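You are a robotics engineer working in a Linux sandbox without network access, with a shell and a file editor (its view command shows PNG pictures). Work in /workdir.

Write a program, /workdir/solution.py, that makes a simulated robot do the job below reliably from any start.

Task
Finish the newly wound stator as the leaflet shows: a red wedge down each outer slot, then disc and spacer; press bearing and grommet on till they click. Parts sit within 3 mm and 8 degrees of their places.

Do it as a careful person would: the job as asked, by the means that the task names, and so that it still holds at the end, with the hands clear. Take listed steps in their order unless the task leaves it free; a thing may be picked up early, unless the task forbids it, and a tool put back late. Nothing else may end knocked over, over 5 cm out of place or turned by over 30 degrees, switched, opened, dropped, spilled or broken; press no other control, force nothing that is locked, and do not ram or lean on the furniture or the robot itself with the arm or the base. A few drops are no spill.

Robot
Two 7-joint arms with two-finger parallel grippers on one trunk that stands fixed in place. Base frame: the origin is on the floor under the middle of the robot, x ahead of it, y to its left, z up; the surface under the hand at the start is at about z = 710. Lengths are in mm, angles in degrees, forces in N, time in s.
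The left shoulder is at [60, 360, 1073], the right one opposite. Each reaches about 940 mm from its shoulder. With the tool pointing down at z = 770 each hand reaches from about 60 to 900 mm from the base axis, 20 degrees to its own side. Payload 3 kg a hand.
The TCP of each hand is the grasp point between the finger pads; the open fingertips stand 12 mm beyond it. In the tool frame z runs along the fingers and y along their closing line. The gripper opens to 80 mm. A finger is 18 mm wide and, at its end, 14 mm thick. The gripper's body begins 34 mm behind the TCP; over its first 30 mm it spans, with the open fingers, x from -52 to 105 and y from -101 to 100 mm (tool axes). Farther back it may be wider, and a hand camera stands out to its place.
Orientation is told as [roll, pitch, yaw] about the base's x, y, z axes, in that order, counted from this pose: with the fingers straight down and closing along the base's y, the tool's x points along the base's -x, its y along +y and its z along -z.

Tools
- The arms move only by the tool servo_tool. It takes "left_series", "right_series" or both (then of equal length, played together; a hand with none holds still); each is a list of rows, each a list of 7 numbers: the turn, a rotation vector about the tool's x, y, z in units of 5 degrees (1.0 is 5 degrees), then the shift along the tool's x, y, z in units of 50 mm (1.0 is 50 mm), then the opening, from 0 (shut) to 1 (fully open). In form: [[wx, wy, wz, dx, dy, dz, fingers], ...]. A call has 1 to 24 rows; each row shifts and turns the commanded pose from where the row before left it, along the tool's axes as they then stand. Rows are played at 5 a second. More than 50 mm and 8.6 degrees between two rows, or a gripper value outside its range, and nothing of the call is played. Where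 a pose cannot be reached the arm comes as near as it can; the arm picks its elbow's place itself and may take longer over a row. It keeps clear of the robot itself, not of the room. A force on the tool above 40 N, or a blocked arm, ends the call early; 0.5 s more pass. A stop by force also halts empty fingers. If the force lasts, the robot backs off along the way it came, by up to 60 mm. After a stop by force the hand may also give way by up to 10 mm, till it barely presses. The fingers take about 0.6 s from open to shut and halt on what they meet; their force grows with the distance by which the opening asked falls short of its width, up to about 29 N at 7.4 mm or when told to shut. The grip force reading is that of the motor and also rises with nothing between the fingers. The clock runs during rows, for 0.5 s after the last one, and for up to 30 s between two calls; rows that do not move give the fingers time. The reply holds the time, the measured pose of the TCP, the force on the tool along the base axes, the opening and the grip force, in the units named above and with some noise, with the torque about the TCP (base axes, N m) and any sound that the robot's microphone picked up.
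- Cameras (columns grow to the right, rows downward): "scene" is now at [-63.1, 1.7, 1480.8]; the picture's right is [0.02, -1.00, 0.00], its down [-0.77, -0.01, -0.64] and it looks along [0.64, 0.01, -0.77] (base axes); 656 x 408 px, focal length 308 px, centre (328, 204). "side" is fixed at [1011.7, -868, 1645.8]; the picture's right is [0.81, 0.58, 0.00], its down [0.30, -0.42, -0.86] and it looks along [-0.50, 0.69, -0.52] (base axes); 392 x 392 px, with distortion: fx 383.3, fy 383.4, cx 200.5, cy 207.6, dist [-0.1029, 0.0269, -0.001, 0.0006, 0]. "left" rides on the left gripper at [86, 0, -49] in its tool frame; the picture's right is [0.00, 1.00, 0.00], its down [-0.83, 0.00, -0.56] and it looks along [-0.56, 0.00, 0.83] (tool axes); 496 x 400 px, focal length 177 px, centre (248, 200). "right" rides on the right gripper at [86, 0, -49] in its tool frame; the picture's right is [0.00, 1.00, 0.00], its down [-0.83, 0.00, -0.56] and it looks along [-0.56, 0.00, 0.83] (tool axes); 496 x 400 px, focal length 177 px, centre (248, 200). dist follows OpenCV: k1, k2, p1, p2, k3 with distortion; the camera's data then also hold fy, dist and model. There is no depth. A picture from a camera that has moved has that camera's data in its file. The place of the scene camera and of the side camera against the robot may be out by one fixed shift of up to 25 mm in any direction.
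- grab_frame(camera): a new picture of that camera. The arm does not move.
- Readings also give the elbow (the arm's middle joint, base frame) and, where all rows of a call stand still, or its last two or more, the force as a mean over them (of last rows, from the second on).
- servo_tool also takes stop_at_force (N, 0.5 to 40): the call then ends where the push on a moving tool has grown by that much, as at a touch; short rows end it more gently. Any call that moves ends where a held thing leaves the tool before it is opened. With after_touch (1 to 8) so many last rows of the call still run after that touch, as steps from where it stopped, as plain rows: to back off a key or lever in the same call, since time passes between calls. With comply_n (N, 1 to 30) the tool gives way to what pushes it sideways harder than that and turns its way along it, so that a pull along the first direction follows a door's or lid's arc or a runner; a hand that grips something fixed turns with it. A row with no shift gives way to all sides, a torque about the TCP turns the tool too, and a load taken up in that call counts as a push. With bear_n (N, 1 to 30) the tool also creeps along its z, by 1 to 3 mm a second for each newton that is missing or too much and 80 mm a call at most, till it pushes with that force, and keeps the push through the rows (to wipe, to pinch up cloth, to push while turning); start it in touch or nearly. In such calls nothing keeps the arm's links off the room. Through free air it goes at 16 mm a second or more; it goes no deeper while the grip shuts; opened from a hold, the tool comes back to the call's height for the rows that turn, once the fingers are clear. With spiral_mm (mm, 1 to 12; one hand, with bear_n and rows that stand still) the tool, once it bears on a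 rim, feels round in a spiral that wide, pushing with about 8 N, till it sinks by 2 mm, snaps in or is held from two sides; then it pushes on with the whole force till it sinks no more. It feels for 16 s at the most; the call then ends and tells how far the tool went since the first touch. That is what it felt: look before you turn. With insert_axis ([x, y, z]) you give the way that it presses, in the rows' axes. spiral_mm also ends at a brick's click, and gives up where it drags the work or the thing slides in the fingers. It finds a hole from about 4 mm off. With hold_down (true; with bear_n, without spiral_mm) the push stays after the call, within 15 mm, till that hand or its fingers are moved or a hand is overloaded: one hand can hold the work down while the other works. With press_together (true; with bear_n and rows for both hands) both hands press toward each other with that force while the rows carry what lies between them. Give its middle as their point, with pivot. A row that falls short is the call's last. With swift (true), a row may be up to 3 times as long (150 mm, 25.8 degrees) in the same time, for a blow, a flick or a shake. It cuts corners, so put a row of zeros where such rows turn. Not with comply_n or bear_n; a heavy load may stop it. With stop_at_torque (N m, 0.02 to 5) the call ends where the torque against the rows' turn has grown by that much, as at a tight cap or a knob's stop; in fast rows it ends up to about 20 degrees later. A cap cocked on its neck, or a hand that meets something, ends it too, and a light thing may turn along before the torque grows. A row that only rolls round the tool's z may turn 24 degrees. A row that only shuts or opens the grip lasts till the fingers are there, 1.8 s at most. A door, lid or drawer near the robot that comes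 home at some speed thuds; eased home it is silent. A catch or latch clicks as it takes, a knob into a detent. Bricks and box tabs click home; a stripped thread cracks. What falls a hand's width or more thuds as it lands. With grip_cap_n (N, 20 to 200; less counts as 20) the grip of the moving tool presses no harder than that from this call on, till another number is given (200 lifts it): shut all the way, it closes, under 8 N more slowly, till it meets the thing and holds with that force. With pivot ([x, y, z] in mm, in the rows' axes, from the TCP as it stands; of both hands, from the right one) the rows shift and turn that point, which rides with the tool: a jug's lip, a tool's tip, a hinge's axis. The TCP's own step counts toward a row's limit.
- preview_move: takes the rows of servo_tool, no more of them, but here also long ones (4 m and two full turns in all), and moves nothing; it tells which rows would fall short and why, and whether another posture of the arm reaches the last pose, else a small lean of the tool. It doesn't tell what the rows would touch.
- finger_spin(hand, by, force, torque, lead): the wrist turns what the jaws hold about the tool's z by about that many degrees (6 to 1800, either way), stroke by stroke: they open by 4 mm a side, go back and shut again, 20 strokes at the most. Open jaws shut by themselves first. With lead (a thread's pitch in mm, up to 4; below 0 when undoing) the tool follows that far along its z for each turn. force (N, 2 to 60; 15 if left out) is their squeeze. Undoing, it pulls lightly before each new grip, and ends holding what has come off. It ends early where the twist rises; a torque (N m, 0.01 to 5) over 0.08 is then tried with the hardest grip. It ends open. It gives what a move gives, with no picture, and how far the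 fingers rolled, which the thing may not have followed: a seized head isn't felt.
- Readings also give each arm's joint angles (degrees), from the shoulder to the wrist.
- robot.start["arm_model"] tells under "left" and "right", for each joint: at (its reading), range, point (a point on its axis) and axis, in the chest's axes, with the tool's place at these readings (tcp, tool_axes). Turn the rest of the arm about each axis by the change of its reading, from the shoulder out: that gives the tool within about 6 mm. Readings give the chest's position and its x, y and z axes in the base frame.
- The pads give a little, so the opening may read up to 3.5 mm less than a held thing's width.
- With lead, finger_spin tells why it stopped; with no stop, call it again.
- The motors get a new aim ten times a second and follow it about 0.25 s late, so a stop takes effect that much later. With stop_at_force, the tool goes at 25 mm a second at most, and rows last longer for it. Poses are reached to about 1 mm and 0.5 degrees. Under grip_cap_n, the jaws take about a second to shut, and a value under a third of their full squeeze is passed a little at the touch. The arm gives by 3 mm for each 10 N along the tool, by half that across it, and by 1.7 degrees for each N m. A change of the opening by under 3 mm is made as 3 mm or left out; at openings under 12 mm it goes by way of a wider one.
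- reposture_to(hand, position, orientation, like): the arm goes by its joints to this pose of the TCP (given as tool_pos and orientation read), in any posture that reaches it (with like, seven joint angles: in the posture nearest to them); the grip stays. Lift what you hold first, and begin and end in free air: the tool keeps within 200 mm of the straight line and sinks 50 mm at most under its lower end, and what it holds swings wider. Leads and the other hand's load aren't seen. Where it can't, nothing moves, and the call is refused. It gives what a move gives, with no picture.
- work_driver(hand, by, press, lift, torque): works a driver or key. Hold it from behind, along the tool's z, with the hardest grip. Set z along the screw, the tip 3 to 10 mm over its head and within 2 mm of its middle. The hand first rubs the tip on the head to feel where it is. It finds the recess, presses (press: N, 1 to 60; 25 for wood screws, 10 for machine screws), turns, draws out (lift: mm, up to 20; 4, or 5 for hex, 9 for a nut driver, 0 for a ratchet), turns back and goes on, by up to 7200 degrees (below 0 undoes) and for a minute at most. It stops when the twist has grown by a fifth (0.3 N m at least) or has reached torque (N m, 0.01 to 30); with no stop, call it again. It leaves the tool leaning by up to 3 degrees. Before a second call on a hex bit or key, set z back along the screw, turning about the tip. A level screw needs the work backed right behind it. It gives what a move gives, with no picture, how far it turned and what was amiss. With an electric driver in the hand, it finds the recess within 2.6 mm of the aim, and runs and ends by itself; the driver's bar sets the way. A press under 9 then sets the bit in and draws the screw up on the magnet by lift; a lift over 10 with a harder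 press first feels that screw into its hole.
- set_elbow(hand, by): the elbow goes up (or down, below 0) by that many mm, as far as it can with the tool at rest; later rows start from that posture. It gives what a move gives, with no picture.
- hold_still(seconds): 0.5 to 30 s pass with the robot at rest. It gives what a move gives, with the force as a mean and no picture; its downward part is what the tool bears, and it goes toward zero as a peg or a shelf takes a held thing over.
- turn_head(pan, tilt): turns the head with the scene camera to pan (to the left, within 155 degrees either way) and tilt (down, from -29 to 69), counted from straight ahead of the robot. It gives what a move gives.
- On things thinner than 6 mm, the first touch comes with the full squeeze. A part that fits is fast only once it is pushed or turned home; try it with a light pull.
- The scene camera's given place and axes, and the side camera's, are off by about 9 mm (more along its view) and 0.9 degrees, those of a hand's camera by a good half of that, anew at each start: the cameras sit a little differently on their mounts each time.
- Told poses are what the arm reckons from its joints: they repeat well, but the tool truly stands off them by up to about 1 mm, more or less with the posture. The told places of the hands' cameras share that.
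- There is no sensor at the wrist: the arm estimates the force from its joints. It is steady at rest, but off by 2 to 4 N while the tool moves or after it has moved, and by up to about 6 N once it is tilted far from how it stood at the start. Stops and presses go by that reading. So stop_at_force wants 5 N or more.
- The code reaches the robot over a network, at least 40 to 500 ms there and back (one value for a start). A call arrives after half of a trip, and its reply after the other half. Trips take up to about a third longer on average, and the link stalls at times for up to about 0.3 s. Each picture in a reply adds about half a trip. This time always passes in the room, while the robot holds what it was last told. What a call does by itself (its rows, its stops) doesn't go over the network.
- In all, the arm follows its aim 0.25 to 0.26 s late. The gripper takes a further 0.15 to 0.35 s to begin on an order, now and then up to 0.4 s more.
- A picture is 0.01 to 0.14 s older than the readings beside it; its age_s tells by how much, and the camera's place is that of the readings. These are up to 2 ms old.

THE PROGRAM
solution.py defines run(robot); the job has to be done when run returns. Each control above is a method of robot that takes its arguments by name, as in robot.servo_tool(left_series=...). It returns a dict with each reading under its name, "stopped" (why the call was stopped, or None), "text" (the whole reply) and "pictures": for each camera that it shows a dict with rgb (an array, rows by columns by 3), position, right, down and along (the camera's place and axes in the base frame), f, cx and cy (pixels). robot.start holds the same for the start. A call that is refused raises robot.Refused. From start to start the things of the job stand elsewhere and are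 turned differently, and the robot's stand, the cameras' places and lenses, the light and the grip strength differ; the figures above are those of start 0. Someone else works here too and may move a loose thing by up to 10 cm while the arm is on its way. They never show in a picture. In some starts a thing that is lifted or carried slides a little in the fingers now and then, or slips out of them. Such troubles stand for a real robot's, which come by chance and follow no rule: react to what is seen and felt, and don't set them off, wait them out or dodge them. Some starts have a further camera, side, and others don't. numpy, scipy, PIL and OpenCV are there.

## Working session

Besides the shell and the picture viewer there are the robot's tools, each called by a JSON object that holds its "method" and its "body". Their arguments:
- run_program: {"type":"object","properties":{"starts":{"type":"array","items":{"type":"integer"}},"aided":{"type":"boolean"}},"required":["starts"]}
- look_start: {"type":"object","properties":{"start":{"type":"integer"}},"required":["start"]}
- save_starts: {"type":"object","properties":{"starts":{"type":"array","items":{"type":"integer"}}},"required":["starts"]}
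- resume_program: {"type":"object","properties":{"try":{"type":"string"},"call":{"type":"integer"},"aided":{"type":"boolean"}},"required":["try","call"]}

Start 0 reads:
time_s: 0.0
left_tool_pos: [525.6, 227.7, 1018.6]
left_orientation: [0.0, 0.0, 0.0]
left_force: [0.0, 0.0, 0.0]
left_wrist_torque: [0.0, 0.0, 0.0]
left_grip_width: 80.0
left_finger_force: 0.1
left_joint angles: [9.3, -7.2, 6.5, 135.2, 1.0, 52.0, 15.1]
left_elbow: [99.9, 344.0, 1397.0]
right_tool_pos: [515.1, -281.4, 1081.6]
right_orientation: [0.0, 0.0, 0.0]
right_force: [0.0, 0.0, 0.0]
right_wrist_torque: [0.0, 0.0, 0.0]
right_grip_width: 80.0
right_finger_force: 0.1
right_joint angles: [4.8, -15.2, 4.7, 133.7, 1.4, 61.4, 8.7]
right_elbow: [56.0, -354.0, 1400.1]
chest position: [0.1, -0.0, 1073.1]
chest axes: [[1.0, -0.0002, 0.0], [0.0002, 1.0, 0.0], [0.0, 0.0, 1.0]]
head pan, tilt: [1.0, 50.3]
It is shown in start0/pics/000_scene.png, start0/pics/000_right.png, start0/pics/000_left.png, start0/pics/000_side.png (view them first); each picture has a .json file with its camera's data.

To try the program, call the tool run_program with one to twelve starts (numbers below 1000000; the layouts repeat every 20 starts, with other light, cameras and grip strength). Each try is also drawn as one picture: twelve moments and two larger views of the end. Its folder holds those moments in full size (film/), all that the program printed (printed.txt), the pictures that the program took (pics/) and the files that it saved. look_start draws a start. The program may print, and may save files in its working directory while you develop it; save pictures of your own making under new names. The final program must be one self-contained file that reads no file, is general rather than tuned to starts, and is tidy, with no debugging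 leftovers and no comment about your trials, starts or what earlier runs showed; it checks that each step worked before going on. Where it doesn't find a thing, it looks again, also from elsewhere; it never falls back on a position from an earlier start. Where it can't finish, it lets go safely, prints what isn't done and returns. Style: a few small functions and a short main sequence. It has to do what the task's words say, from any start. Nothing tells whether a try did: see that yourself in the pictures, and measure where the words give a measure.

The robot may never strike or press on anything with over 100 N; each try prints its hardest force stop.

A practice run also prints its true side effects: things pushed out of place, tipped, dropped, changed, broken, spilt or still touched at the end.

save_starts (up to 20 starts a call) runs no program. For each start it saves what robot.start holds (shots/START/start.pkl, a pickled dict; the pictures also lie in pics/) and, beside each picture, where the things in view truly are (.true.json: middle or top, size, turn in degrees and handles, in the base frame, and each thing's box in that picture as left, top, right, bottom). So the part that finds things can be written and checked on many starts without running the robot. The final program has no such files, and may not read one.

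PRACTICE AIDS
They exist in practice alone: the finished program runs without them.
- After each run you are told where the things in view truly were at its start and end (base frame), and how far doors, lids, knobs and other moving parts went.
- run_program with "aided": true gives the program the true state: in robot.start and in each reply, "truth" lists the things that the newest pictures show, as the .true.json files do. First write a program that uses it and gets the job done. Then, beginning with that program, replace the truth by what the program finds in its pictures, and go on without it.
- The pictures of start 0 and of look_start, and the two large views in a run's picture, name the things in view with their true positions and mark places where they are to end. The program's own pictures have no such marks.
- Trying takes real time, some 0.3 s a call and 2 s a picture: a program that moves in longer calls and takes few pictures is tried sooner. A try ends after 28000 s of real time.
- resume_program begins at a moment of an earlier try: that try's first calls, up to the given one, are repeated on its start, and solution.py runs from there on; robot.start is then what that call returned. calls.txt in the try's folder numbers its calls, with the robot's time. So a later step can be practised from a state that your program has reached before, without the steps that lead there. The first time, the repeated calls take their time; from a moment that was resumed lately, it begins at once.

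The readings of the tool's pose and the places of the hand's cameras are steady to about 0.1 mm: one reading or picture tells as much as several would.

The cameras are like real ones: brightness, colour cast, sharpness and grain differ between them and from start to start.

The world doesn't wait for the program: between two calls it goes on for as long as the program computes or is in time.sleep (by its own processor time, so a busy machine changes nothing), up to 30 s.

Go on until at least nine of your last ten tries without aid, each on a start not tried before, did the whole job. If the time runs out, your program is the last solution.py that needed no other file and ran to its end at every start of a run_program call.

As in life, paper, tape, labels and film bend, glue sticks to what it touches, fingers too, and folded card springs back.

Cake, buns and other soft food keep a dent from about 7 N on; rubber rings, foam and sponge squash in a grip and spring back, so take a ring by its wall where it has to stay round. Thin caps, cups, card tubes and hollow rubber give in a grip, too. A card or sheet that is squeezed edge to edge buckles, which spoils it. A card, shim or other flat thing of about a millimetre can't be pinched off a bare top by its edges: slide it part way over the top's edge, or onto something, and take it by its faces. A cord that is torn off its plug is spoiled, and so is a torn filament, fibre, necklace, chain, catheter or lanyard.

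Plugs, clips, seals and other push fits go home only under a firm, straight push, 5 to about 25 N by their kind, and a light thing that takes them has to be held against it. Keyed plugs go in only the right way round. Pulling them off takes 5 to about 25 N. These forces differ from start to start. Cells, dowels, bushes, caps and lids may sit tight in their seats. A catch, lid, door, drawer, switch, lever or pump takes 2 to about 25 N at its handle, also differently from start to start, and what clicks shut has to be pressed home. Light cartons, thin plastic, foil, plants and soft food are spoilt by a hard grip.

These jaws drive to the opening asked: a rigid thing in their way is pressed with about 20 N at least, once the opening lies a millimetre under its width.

```bash
cd /workdir; ls -laR . | head -50; for f in start0/pics/*.json; do echo $f; cat $f; echo; done; nproc; free -g; python3 -c "import cv2, scipy, numpy, sys; print(cv2.__version__, scipy.__version__, numpy.__version__, sys.version)"
```

```text
.:
total 16
drwxr-xr-x  4 agent agent 4096 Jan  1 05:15 .
drwxr-xr-x 22 root  root  4096 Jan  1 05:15 ..
drwxr-xr-x  2 agent agent 4096 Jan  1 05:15 pics
drwxr-xr-x  3 agent agent 4096 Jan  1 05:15 start0

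./pics:
total 8
drwxr-xr-x 2 agent agent 4096 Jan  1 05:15 .
drwxr-xr-x 4 agent agent 4096 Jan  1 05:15 ..

./start0:
total 12
drwxr-xr-x 3 agent agent 4096 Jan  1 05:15 .
drwxr-xr-x 4 agent agent 4096 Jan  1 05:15 ..
drwxr-xr-x 2 agent agent 4096 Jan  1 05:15 pics

./start0/pics:
total 1244
drwxr-xr-x 2 agent agent   4096 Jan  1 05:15 .
drwxr-xr-x 3 agent agent   4096 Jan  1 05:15 ..
-rw-r--r-- 1 agent agent    194 Jan  1  1970 000_left.json
-rw-r--r-- 1 agent agent 280263 Jan  1  1970 000_left.png
-rw-r--r-- 1 agent agent    193 Jan  1  1970 000_right.json
-rw-r--r-- 1 agent agent 283640 Jan  1  1970 000_right.png
-rw-r--r-- 1 agent agent    193 Jan  1  1970 000_scene.json
-rw-r--r-- 1 agent agent 402869 Jan  1  1970 000_scene.png
-rw-r--r-- 1 agent agent    275 Jan  1  1970 000_side.json
-rw-r--r-- 1 agent agent 272765 Jan  1  1970 000_side.png
start0/pics/000_left.json
{"position": [439.4, 228.9, 1067.9], "right": [0.0012, 1.0, -0.001], "down": [0.8268, -0.0004, 0.5625], "along": [0.5625, -0.0015, -0.8268], "f": 176.9, "cx": 248.0, "cy": 200.0, "age_s": 0.084}
start0/pics/000_right.json
{"position": [429.6, -281.5, 1130.3], "right": [0.0016, 1.0, -0.0012], "down": [0.8265, -0.0006, 0.563], "along": [0.563, -0.002, -0.8265], "f": 176.9, "cx": 248.0, "cy": 200.0, "age_s": 0.086}
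start0/pics/000_scene.json
{"position": [-63.1, 1.7, 1480.8], "right": [0.0164, -0.9999, 0.0], "down": [-0.7689, -0.0126, -0.6392], "along": [0.6391, 0.0105, -0.769], "f": 308.1, "cx": 328.0, "cy": 204.0, "age_s": 0.078}
start0/pics/000_side.json
{"position": [1011.7, -868.0, 1645.8], "right": [0.8114, 0.5845, 0.0], "down": [0.3017, -0.4188, -0.8565], "along": [-0.5006, 0.6949, -0.5162], "f": 383.3, "cx": 200.5, "cy": 207.6, "fy": 383.4, "dist": [-0.1029, 0.0269, -0.001, 0.0006, 0], "model": "radial", "age_s": 0.094}
2
               total        used        free      shared  buff/cache   available
Mem:               3           0           3           0           0           3
Swap:              0           0           0
4.12.0 1.16.1 2.3.5 3.13.15 (main, Aug  5 2026, 12:25:43) [GCC 15.3.0]
```

View /workdir/start0/pics/000_scene.png

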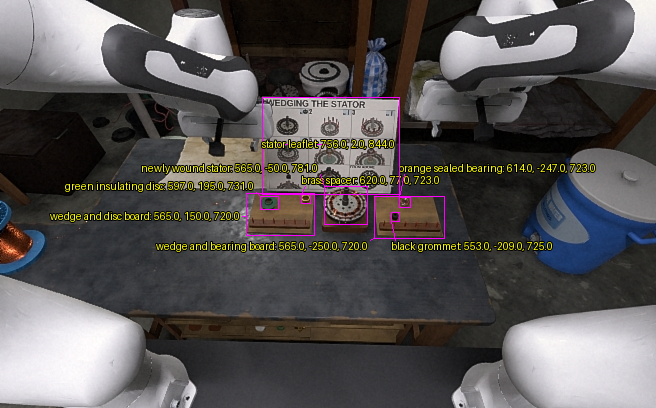

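View /workdir/start0/pics/000_right.png

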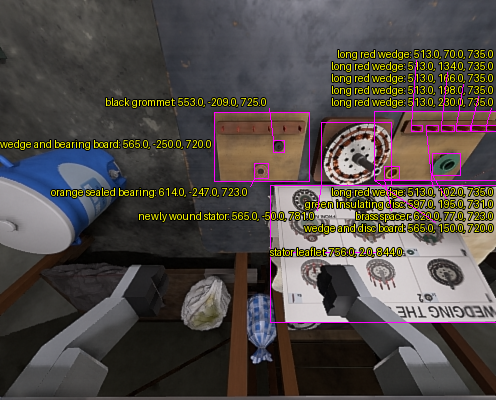

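View /workdir/start0/pics/000_left.png

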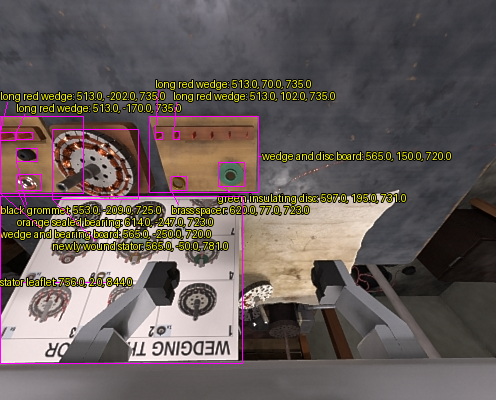

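View /workdir/start0/pics/000_side.png

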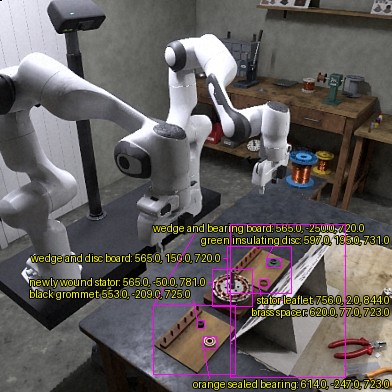

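{"method": "save_starts", "body": {"starts": [0,1,2,3,4,5,6,7,8,9,10,11,12,13,14,15,16,17,18,19]}}

```text
shots/0: start.pkl, pics/000_scene.true.json, pics/000_right.true.json, pics/000_left.true.json, pics/000_side.true.json
shots/1: start.pkl, pics/000_scene.true.json, pics/000_right.true.json, pics/000_left.true.json, pics/000_side.true.json
shots/2: start.pkl, pics/000_scene.true.json, pics/000_right.true.json, pics/000_left.true.json, pics/000_side.true.json
shots/3: start.pkl, pics/000_scene.true.json, pics/000_right.true.json, pics/000_left.true.json, pics/000_side.true.json
shots/4: start.pkl, pics/000_scene.true.json, pics/000_right.true.json, pics/000_left.true.json, pics/000_side.true.json
shots/5: start.pkl, pics/000_scene.true.json, pics/000_right.true.json, pics/000_left.true.json, pics/000_side.true.json
shots/6: start.pkl, pics/000_scene.true.json, pics/000_right.true.json, pics/000_left.true.json, pics/000_side.true.json
shots/7: start.pkl, pics/000_scene.true.json, pics/000_right.true.json, pics/000_left.true.json, pics/000_side.true.json
shots/8: start.pkl, pics/000_scene.true.json, pics/000_right.true.json, pics/000_left.true.json, pics/000_side.true.json
shots/9: start.pkl, pics/000_scene.true.json, pics/000_right.true.json, pics/000_left.true.json, pics/000_side.true.json
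shots/10: start.pkl, pics/000_scene.true.json, pics/000_right.true.json, pics/000_left.true.json, pics/000_side.true.json
shots/11: start.pkl, pics/000_scene.true.json, pics/000_right.true.json, pics/000_left.true.json, pics/000_side.true.json
shots/12: start.pkl, pics/000_scene.true.json, pics/000_right.true.json, pics/000_left.true.json, pics/000_side.true.json
shots/13: start.pkl, pics/000_scene.true.json, pics/000_right.true.json, pics/000_left.true.json, pics/000_side.true.json
shots/14: start.pkl, pics/000_scene.true.json, pics/000_right.true.json, pics/000_left.true.json, pics/000_side.true.json
shots/15: start.pkl, pics/000_scene.true.json, pics/000_right.true.json, pics/000_left.true.json, pics/000_side.true.json
shots/16: start.pkl, pics/000_scene.true.json, pics/000_right.true.json, pics/000_left.true.json, pics/000_side.true.json
shots/17: start.pkl, pics/000_scene.true.json, pics/000_right.true.json, pics/000_left.true.json, pics/000_side.true.json
shots/18: start.pkl, pics/000_scene.true.json, pics/000_right.true.json, pics/000_left.true.json, pics/000_side.true.json
shots/19: start.pkl, pics/000_scene.true.json, pics/000_right.true.json, pics/000_left.true.json, pics/000_side.true.json
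```

```bash
cd /workdir; ls shots/0 shots/0/pics; cat shots/0/pics/000_right.true.json; echo; cat shots/0/pics/000_left.true.json; echo;  python3 -c "
import pickle
d=pickle.load(open('shots/0/start.pkl','rb'))
for k,v in d.items():
    if k=='pictures':
        for c,p in v.items(): print(c,{a:(b if a!='rgb' else b.shape) for a,b in p.items()})
    else: print(k,':',v)
"
```

```text
shots/0:
pics
start.pkl

shots/0/pics:
000_left.json
000_left.png
000_left.true.json
000_right.json
000_right.png
000_right.true.json
000_scene.json
000_scene.png
000_scene.true.json
000_side.json
000_side.png
000_side.true.json
{"time_s": 0.0, "things": [{"name": "long red wedge", "centre": [513.0, 230.0, 735.0], "size": [2.0, 8.0, 34.0], "yaw": -90.0, "tilt": 0, "foot_top_z": [718.0, 752.0], "box": [486, 125, 496, 131]}, {"name": "long red wedge", "centre": [513.0, -170.0, 735.0], "size": [2.0, 8.0, 34.0], "yaw": -90.0, "tilt": 0, "foot_top_z": [718.0, 752.0]}, {"name": "long red wedge", "centre": [513.0, 198.0, 735.0], "size": [2.0, 8.0, 34.0], "yaw": -90.0, "tilt": 0, "foot_top_z": [718.0, 752.0], "box": [471, 125, 486, 131]}, {"name": "long red wedge", "centre": [513.0, -202.0, 735.0], "size": [2.0, 8.0, 34.0], "yaw": -90.0, "tilt": 0, "foot_top_z": [718.0, 752.0]}, {"name": "long red wedge", "centre": [513.0, 166.0, 735.0], "size": [2.0, 8.0, 34.0], "yaw": -90.0, "tilt": 0, "foot_top_z": [718.0, 752.0], "box": [456, 125, 470, 131]}, {"name": "long red wedge", "centre": [513.0, 134.0, 735.0], "size": [2.0, 8.0, 34.0], "yaw": -90.0, "tilt": 0, "foot_top_z": [718.0, 752.0], "box": [441, 125, 454, 131]}, {"name": "long red wedge", "centre": [513.0, 102.0, 735.0], "size": [2.0, 8.0, 34.0], "yaw": -90.0, "tilt": 0, "foot_top_z": [718.0, 752.0], "box": [426, 125, 438, 131]}, {"name": "long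 red wedge", "centre": [513.0, 70.0, 735.0], "size": [2.0, 8.0, 34.0], "yaw": -90.0, "tilt": 0, "foot_top_z": [718.0, 752.0], "box": [411, 125, 422, 131]}, {"name": "green insulating disc", "centre": [597.0, 195.0, 731.0], "size": [56.0, 56.0, 10.0], "yaw": -90.0, "tilt": 0, "foot_top_z": [726.0, 736.0], "box": [432, 153, 460, 175]}, {"name": "brass spacer", "centre": [620.0, 77.0, 723.0], "size": [29.0, 29.0, 10.0], "yaw": 47.0, "tilt": 0, "foot_top_z": [718.0, 728.0], "box": [384, 166, 399, 179]}, {"name": "orange sealed bearing", "centre": [614.0, -247.0, 723.0], "size": [35.0, 35.0, 11.0], "yaw": -34.0, "tilt": 0, "foot_top_z": [718.0, 729.0], "box": [254, 163, 268, 178]}, {"name": "black grommet", "centre": [553.0, -209.0, 725.0], "size": [23.0, 23.0, 15.0], "yaw": 100.0, "tilt": 0, "foot_top_z": [718.0, 733.0], "box": [273, 140, 284, 152]}, {"name": "wedge and disc board", "centre": [565.0, 150.0, 720.0], "size": [200.0, 160.0, 20.0], "yaw": -90.0, "tilt": 0, "foot_top_z": [710.0, 730.0], "box": [374, 111, 496, 180]}, {"name": "wedge and bearing board", "centre": [565.0, -250.0, 720.0], "size": [200.0, 160.0, 20.0], "yaw": -90.0, "tilt": 0, "foot_top_z": [710.0, 730.0], "box": [214, 112, 309, 181]}, {"name": "newly wound stator", "centre": [565.0, -50.0, 781.0], "size": [132.0, 132.0, 113.0], "yaw": -90.0, "tilt": 0, "foot_top_z": [725.0, 838.0], "box": [321, 122, 391, 185]}, {"name": "stator leaflet", "centre": [756.0, 2.0, 844.0], "size": [420.0, 193.0, 265.0], "yaw": -90.0, "tilt": 0, "foot_top_z": [711.0, 976.0], "box": [270, 185, 496, 322]}]}
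{"time_s": 0.0, "things": [{"name": "long red wedge", "centre": [513.0, 230.0, 735.0], "size": [2.0, 8.0, 34.0], "yaw": -90.0, "tilt": 0, "foot_top_z": [718.0, 752.0]}, {"name": "long red wedge", "centre": [513.0, -170.0, 735.0], "size": [2.0, 8.0, 34.0], "yaw": -90.0, "tilt": 0, "foot_top_z": [718.0, 752.0], "box": [16, 132, 32, 139]}, {"name": "long red wedge", "centre": [513.0, 198.0, 735.0], "size": [2.0, 8.0, 34.0], "yaw": -90.0, "tilt": 0, "foot_top_z": [718.0, 752.0]}, {"name": "long red wedge", "centre": [513.0, -202.0, 735.0], "size": [2.0, 8.0, 34.0], "yaw": -90.0, "tilt": 0, "foot_top_z": [718.0, 752.0], "box": [0, 132, 15, 140]}, {"name": "long red wedge", "centre": [513.0, 166.0, 735.0], "size": [2.0, 8.0, 34.0], "yaw": -90.0, "tilt": 0, "foot_top_z": [718.0, 752.0]}, {"name": "long red wedge", "centre": [513.0, 134.0, 735.0], "size": [2.0, 8.0, 34.0], "yaw": -90.0, "tilt": 0, "foot_top_z": [718.0, 752.0]}, {"name": "long red wedge", "centre": [513.0, 102.0, 735.0], "size": [2.0, 8.0, 34.0], "yaw": -90.0, "tilt": 0, "foot_top_z": [718.0, 752.0], "box": [173, 131, 179, 139]}, {"name": "long red wedge", "centre": [513.0, 70.0, 735.0], "size": [2.0, 8.0, 34.0], "yaw": -90.0, "tilt": 0, "foot_top_z": [718.0, 752.0], "box": [155, 132, 162, 139]}, {"name": "green insulating disc", "centre": [597.0, 195.0, 731.0], "size": [56.0, 56.0, 10.0], "yaw": -90.0, "tilt": 0, "foot_top_z": [726.0, 736.0], "box": [218, 162, 244, 186]}, {"name": "brass spacer", "centre": [620.0, 77.0, 723.0], "size": [29.0, 29.0, 10.0], "yaw": 47.0, "tilt": 0, "foot_top_z": [718.0, 728.0], "box": [171, 176, 186, 190]}, {"name": "orange sealed bearing", "centre": [614.0, -247.0, 723.0], "size": [35.0, 35.0, 11.0], "yaw": -34.0, "tilt": 0, "foot_top_z": [718.0, 729.0], "box": [17, 174, 41, 190]},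 {"name": "black grommet", "centre": [553.0, -209.0, 725.0], "size": [23.0, 23.0, 15.0], "yaw": 100.0, "tilt": 0, "foot_top_z": [718.0, 733.0], "box": [16, 148, 37, 161]}, {"name": "wedge and disc board", "centre": [565.0, 150.0, 720.0], "size": [200.0, 160.0, 20.0], "yaw": -90.0, "tilt": 0, "foot_top_z": [710.0, 730.0], "box": [149, 116, 258, 192]}, {"name": "wedge and bearing board", "centre": [565.0, -250.0, 720.0], "size": [200.0, 160.0, 20.0], "yaw": -90.0, "tilt": 0, "foot_top_z": [710.0, 730.0], "box": [0, 116, 83, 193]}, {"name": "newly wound stator", "centre": [565.0, -50.0, 781.0], "size": [132.0, 132.0, 113.0], "yaw": -90.0, "tilt": 0, "foot_top_z": [725.0, 838.0], "box": [52, 129, 138, 199]}, {"name": "stator leaflet", "centre": [756.0, 2.0, 844.0], "size": [420.0, 193.0, 265.0], "yaw": -90.0, "tilt": 0, "foot_top_z": [711.0, 976.0], "box": [0, 196, 242, 363]}]}
stopped : None
text : time_s: 0.0
left_tool_pos: [525.6, 227.7, 1018.6]
left_orientation: [0.0, 0.0, 0.0]
left_force: [0.0, 0.0, 0.0]
left_wrist_torque: [0.0, 0.0, 0.0]
left_grip_width: 80.0
left_finger_force: 0.1
left_joint angles: [9.3, -7.2, 6.5, 135.2, 1.0, 52.0, 15.1]
left_elbow: [99.9, 344.0, 1397.0]
right_tool_pos: [515.1, -281.4, 1081.6]
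right_orientation: [0.0, 0.0, 0.0]
right_force: [0.0, 0.0, 0.0]
right_wrist_torque: [0.0, 0.0, 0.0]
right_grip_width: 80.0
right_finger_force: 0.1
right_joint angles: [4.8, -15.2, 4.7, 133.7, 1.4, 61.4, 8.7]
right_elbow: [56.0, -354.0, 1400.1]
chest position: [0.1, -0.0, 1073.1]
chest axes: [[1.0, -0.0002, 0.0], [0.0002, 1.0, 0.0], [0.0, 0.0, 1.0]]
head pan, tilt: [1.0, 50.3]
time_s : 0.0
left_tool_pos : [525.6, 227.7, 1018.6]
left_orientation : [0.0, 0.0, 0.0]
left_force : [0.0, 0.0, 0.0]
left_wrist_torque : [0.0, 0.0, 0.0]
left_grip_width : 80.0
left_finger_force : 0.1
left_joint angles : [9.3, -7.2, 6.5, 135.2, 1.0, 52.0, 15.1]
left_elbow : [99.9, 344.0, 1397.0]
right_tool_pos : [515.1, -281.4, 1081.6]
right_orientation : [0.0, 0.0, 0.0]
right_force : [0.0, 0.0, 0.0]
right_wrist_torque : [0.0, 0.0, 0.0]
right_grip_width : 80.0
right_finger_force : 0.1
right_joint angles : [4.8, -15.2, 4.7, 133.7, 1.4, 61.4, 8.7]
right_elbow : [56.0, -354.0, 1400.1]
chest position : [0.1, -0.0, 1073.1]
chest axes : [[1.0, -0.0002, 0.0], [0.0002, 1.0, 0.0], [0.0, 0.0, 1.0]]
head pan, tilt : [1.0, 50.3]
scene {'position': array([ -63.1,    1.7, 1480.8]), 'right': array([ 0.0164, -0.9999,  0.    ]), 'down': array([-0.7689, -0.0126, -0.6392]), 'along': array([ 0.6391,  0.0105, -0.769 ]), 'f': 308.1, 'cx': 328.0, 'cy': 204.0, 'age_s': 0.078, 'rgb': (408, 656, 3)}
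right {'position': array([ 429.6, -281.5, 1130.3]), 'right': array([ 0.0016,  1.    , -0.0012]), 'down': array([ 8.265e-01, -6.000e-04,  5.630e-01]), 'along': array([ 0.563 , -0.002 , -0.8265]), 'f': 176.9, 'cx': 248.0, 'cy': 200.0, 'age_s': 0.086, 'rgb': (400, 496, 3)}
left {'position': array([ 439.4,  228.9, 1067.9]), 'right': array([ 0.0012,  1.    , -0.001 ]), 'down': array([ 8.268e-01, -4.000e-04,  5.625e-01]), 'along': array([ 0.5625, -0.0015, -0.8268]), 'f': 176.9, 'cx': 248.0, 'cy': 200.0, 'age_s': 0.084, 'rgb': (400, 496, 3)}
side {'position': array([1011.7, -868. , 1645.8]), 'right': array([0.8114, 0.5845, 0.    ]), 'down': array([ 0.3017, -0.4188, -0.8565]), 'along': array([-0.5006,  0.6949, -0.5162]), 'f': 383.3, 'cx': 200.5, 'cy': 207.6, 'fy': 383.4, 'dist': array([-0.1029,  0.0269, -0.001 ,  0.0006,  0.    ]), 'model': 'radial', 'age_s': 0.094, 'rgb': (392, 392, 3)}
arm_model : {'left': {'at': [9.32, -7.23, 6.45, 135.15, 1.01, 52.02, 15.1], 'range': [[-164.0, 164.0], [-99.0, 99.0], [-164.0, 164.0], [6.0, 174.0], [-164.0, 164.0], [-33.0, 179.0], [-209.0, 119.0]], 'point': [[60.0, 360.0, 0.0], [60.0, 360.0, 0.0], [20.8, 366.4, 313.5], [99.5, 344.1, 323.8], [440.4, 250.7, 152.6], [440.4, 250.7, 152.6], [525.4, 227.8, 45.6]], 'axis': [[0.0, 0.0, -1.0], [0.1619, 0.9868, 0.0], [0.1241, -0.0204, -0.9921], [0.2709, 0.9625, 0.0141], [-0.7612, 0.2052, 0.6152], [0.2605, 0.9655, 0.0003], [-0.0002, -0.0002, 1.0]], 'slides': [False, False, False, False, False, False, False], 'tcp': [525.4, 227.8, -54.4], 'tool_axes': [[-1.0, 0.0, -0.0002], [0.0, 1.0, 0.0002], [0.0002, 0.0002, -1.0]]}, 'right': {'at': [4.8, -15.2, 4.72, 133.7, 1.41, 61.41, 8.69], 'range': [[-164.0, 164.0], [-99.0, 99.0], [-164.0, 164.0], [6.0, 174.0], [-164.0, 164.0], [-33.0, 179.0], [-209.0, 119.0]], 'point':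 [[60.0, -360.0, 0.0], [60.0, -360.0, 0.0], [-22.6, -366.9, 304.9], [55.9, -353.5, 326.5], [428.1, -294.7, 215.5], [428.1, -294.7, 215.5], [515.1, -281.4, 108.5]], 'axis': [[0.0, 0.0, 1.0], [-0.0836, 0.9965, 0.0], [-0.2613, -0.0219, 0.965], [-0.1624, 0.9865, -0.0216], [0.8684, 0.1325, -0.4779], [-0.1508, 0.9886, 0.0001], [0.0008, 0.0002, -1.0]], 'slides': [False, False, False, False, False, False, False], 'tcp': [515.2, -281.4, 8.5], 'tool_axes': [[-1.0, 0.0002, -0.0008], [0.0002, 1.0, 0.0002], [0.0008, 0.0002, -1.0]]}}
```

```bash
cd /workdir; cat > summ.py <<'E'
import json,glob,pickle
for s in range(20):
    th={}
    for f in glob.glob(f'shots/{s}/pics/*.true.json'):
        for t in json.load(open(f))['things']:
            th[(t['name'],tuple(t['centre']))]=t
    d=pickle.load(open(f'shots/{s}/start.pkl','rb'))
    print('==',s,d['left_tool_pos'],d['right_tool_pos'],d['left_orientation'],d['right_orientation'],list(d['pictures']),d['pictures']['left']['f'],d['pictures']['scene']['f'],d['pictures']['scene']['position'],d['chest position'],d['head pan, tilt'])
    w=[t for k,t in sorted(th.items()) if 'red wedge' in k[0]]
    print('  wedges',len(w),set((t['name'],tuple(t['size']),t['yaw'],t['centre'][2]) for t in w),[tuple(t['centre'][:2]) for t in w])
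    for k,t in sorted(th.items()):
        if 'red wedge' not in k[0]: print('  ',t['name'],t['centre'],t['size'],t['yaw'],t['foot_top_z'])
E
python3 summ.py
```

```text
== 0 [525.6, 227.7, 1018.6] [515.1, -281.4, 1081.6] [0.0, 0.0, 0.0] [0.0, 0.0, 0.0] ['scene', 'right', 'left', 'side'] 176.9 308.1 [ -63.1    1.7 1480.8] [0.1, -0.0, 1073.1] [1.0, 50.3]
  wedges 8 {('long red wedge', (2.0, 8.0, 34.0), -90.0, 735.0)} [(513.0, -202.0), (513.0, -170.0), (513.0, 70.0), (513.0, 102.0), (513.0, 134.0), (513.0, 166.0), (513.0, 198.0), (513.0, 230.0)]
   black grommet [553.0, -209.0, 725.0] [23.0, 23.0, 15.0] 100.0 [718.0, 733.0]
   brass spacer [620.0, 77.0, 723.0] [29.0, 29.0, 10.0] 47.0 [718.0, 728.0]
   green insulating disc [597.0, 195.0, 731.0] [56.0, 56.0, 10.0] -90.0 [726.0, 736.0]
   newly wound stator [565.0, -50.0, 781.0] [132.0, 132.0, 113.0] -90.0 [725.0, 838.0]
   orange sealed bearing [614.0, -247.0, 723.0] [35.0, 35.0, 11.0] -34.0 [718.0, 729.0]
   stator leaflet [756.0, 2.0, 844.0] [420.0, 193.0, 265.0] -90.0 [711.0, 976.0]
   wedge and bearing board [565.0, -250.0, 720.0] [200.0, 160.0, 20.0] -90.0 [710.0, 730.0]
   wedge and disc board [565.0, 150.0, 720.0] [200.0, 160.0, 20.0] -90.0 [710.0, 730.0]
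== 1 [443.8, 294.0, 1042.7] [608.6, -165.7, 1066.3] [0.0, -0.2, -0.1] [0.0, 0.0, 0.0] ['scene', 'right', 'left', 'side'] 176.9 320.5 [ -64.9    8.2 1478.9] [-0.1, -0.1, 1072.7] [4.8, 51.3]
  wedges 7 {('long red wedge', (2.0, 8.0, 34.0), -92.0, 735.0), ('long red wedge', (2.0, 8.0, 34.0), -90.0, 735.0)} [(450.0, -178.0), (451.0, -146.0), (452.0, -114.0), (454.0, -82.0), (455.0, -50.0), (456.0, -18.0), (463.0, 220.0)]
   black grommet [597.0, -90.0, 721.0] [23.0, 23.0, 15.0] -69.0 [708.0, 734.0]
   brass spacer [541.0, 226.0, 723.0] [29.0, 29.0, 10.0] -179.0 [718.0, 728.0]
   green insulating disc [547.0, 345.0, 731.0] [56.0, 56.0, 10.0] -90.0 [726.0, 736.0]
   newly wound stator [515.0, 100.0, 781.0] [132.0, 132.0, 113.0] -90.0 [725.0, 838.0]
   orange sealed bearing [511.0, -209.0, 721.0] [35.0, 35.0, 11.0] 121.0 [708.0, 734.0]
   stator leaflet [706.0, 152.0, 844.0] [420.0, 193.0, 265.0] -90.0 [711.0, 976.0]
   wedge and bearing board [505.0, -100.0, 720.0] [200.0, 160.0, 20.0] -92.0 [710.0, 730.0]
   wedge and disc board [515.0, 300.0, 720.0] [200.0, 160.0, 20.0] -90.0 [710.0, 730.0]
   wedging block [515.0, 100.0, 730.0] [140.0, 140.0, 40.0] -90.0 [710.0, 750.0]
== 2 [520.2, 272.7, 1044.4] [488.8, -191.3, 999.4] [0.0, 0.0, 0.0] [0.0, -0.1, 0.1] ['scene', 'right', 'left', 'side'] 176.9 274.4 [ -61.7    3.8 1482.5] [-0.0, -0.0, 1073.0] [2.2, 49.2]
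  wedges 8 {('long red wedge', (2.0, 8.0, 34.0), -89.0, 735.0), ('long red wedge', (2.0, 8.0, 34.0), -90.0, 735.0)} [(508.0, -111.0), (509.0, -175.0), (509.0, -143.0), (513.0, 120.0), (513.0, 152.0), (513.0, 184.0), (513.0, 216.0), (513.0, 248.0)]
   black grommet [606.0, -263.0, 725.0] [23.0, 23.0, 15.0] -143.0 [718.0, 733.0]
   brass spacer [581.0, 154.0, 723.0] [29.0, 29.0, 10.0] 45.0 [718.0, 728.0]
   green insulating disc [597.0, 245.0, 731.0] [56.0, 56.0, 10.0] -90.0 [726.0, 736.0]
   newly wound stator [565.0, 0.0, 781.0] [132.0, 132.0, 113.0] -90.0 [725.0, 838.0]
   orange sealed bearing [623.0, -157.0, 723.0] [35.0, 35.0, 11.0] -79.0 [718.0, 729.0]
   wedge and bearing board [562.0, -189.0, 720.0] [200.0, 160.0, 20.0] -89.0 [710.0, 730.0]
   wedge and disc board [565.0, 200.0, 720.0] [200.0, 160.0, 20.0] -90.0 [710.0, 730.0]
   wedging block [565.0, 0.0, 730.0] [140.0, 140.0, 40.0] -90.0 [710.0, 750.0]
== 3 [409.1, 320.8, 1073.3] [640.9, -129.9, 1080.1] [0.0, 0.0, 0.0] [0.0, 0.0, -0.1] ['scene', 'right', 'left', 'side'] 176.9 323.3 [ -68.3   11.7 1475.5] [0.2, -0.0, 1073.1] [7.0, 53.3]
  wedges 8 {('long red wedge', (2.0, 8.0, 34.0), -88.0, 735.0), ('long red wedge', (2.0, 8.0, 34.0), -90.0, 735.0)} [(458.0, 251.0), (459.0, 219.0), (463.0, -180.0), (463.0, -148.0), (463.0, -116.0), (463.0, -84.0), (463.0, -52.0), (463.0, -20.0)]
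   black grommet [423.0, -135.0, 721.0] [23.0, 23.0, 15.0] -76.0 [709.0, 733.0]
   brass spacer [537.0, 229.0, 723.0] [29.0, 29.0, 10.0] -3.0 [718.0, 728.0]
   green insulating disc [539.0, 347.0, 731.0] [56.0, 56.0, 10.0] -88.0 [726.0, 736.0]
   newly wound stator [515.0, 100.0, 781.0] [132.0, 132.0, 113.0] -90.0 [725.0, 838.0]
   orange sealed bearing [423.0, -192.0, 720.0] [35.0, 35.0, 11.0] -174.0 [709.0, 731.0]
   stator leaflet [706.0, 152.0, 844.0] [420.0, 193.0, 265.0] -90.0 [711.0, 976.0]
   wedge and bearing board [515.0, -100.0, 720.0] [200.0, 160.0, 20.0] -90.0 [710.0, 730.0]
   wedge and disc board [509.0, 301.0, 720.0] [200.0, 160.0, 20.0] -88.0 [710.0, 730.0]
== 4 [534.7, 316.7, 1091.9] [649.6, -231.5, 1012.6] [0.0, 0.0, -0.1] [0.0, 0.1, 0.1] ['scene', 'right', 'left', 'side'] 176.9 310.4 [ -67.5    6.3 1475.9] [-0.1, -0.1, 1072.9] [3.7, 53.1]
  wedges 2 {('long red wedge', (2.0, 8.0, 34.0), -90.0, 735.0)} [(463.0, 120.0), (463.0, 152.0)]
   black grommet [546.0, -121.0, 725.0] [23.0, 23.0, 15.0] 148.0 [718.0, 733.0]
   brass spacer [500.0, 106.0, 723.0] [29.0, 29.0, 10.0] 25.0 [718.0, 728.0]Traceback (most recent call last):
  File "/workdir/summ.py", line 12, in <module>
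    if 'red wedge' not in k[0]: print('  ',t['name'],t['centre'],t['size'],t['yaw'],t['foot_top_z'])
                                                                 ~^^^^^^^^
KeyError: 'size'
```

```bash
cd /workdir; python3 -c "
from PIL import Image
ims=[Image.open(f'shots/{s}/pics/000_scene.png') for s in range(20)]
W=Image.new('RGB',(656*3,408*4))
for i in range(12): W.paste(ims[i],((i%3)*656,(i//3)*408))
W.save('/tmp/m1.png')
W=Image.new('RGB',(656*3,408*3))
for i in range(8): W.paste(ims[12+i],((i%3)*656,(i//3)*408))
W.save('/tmp/m2.png')
"
```

```text
(no output)
```

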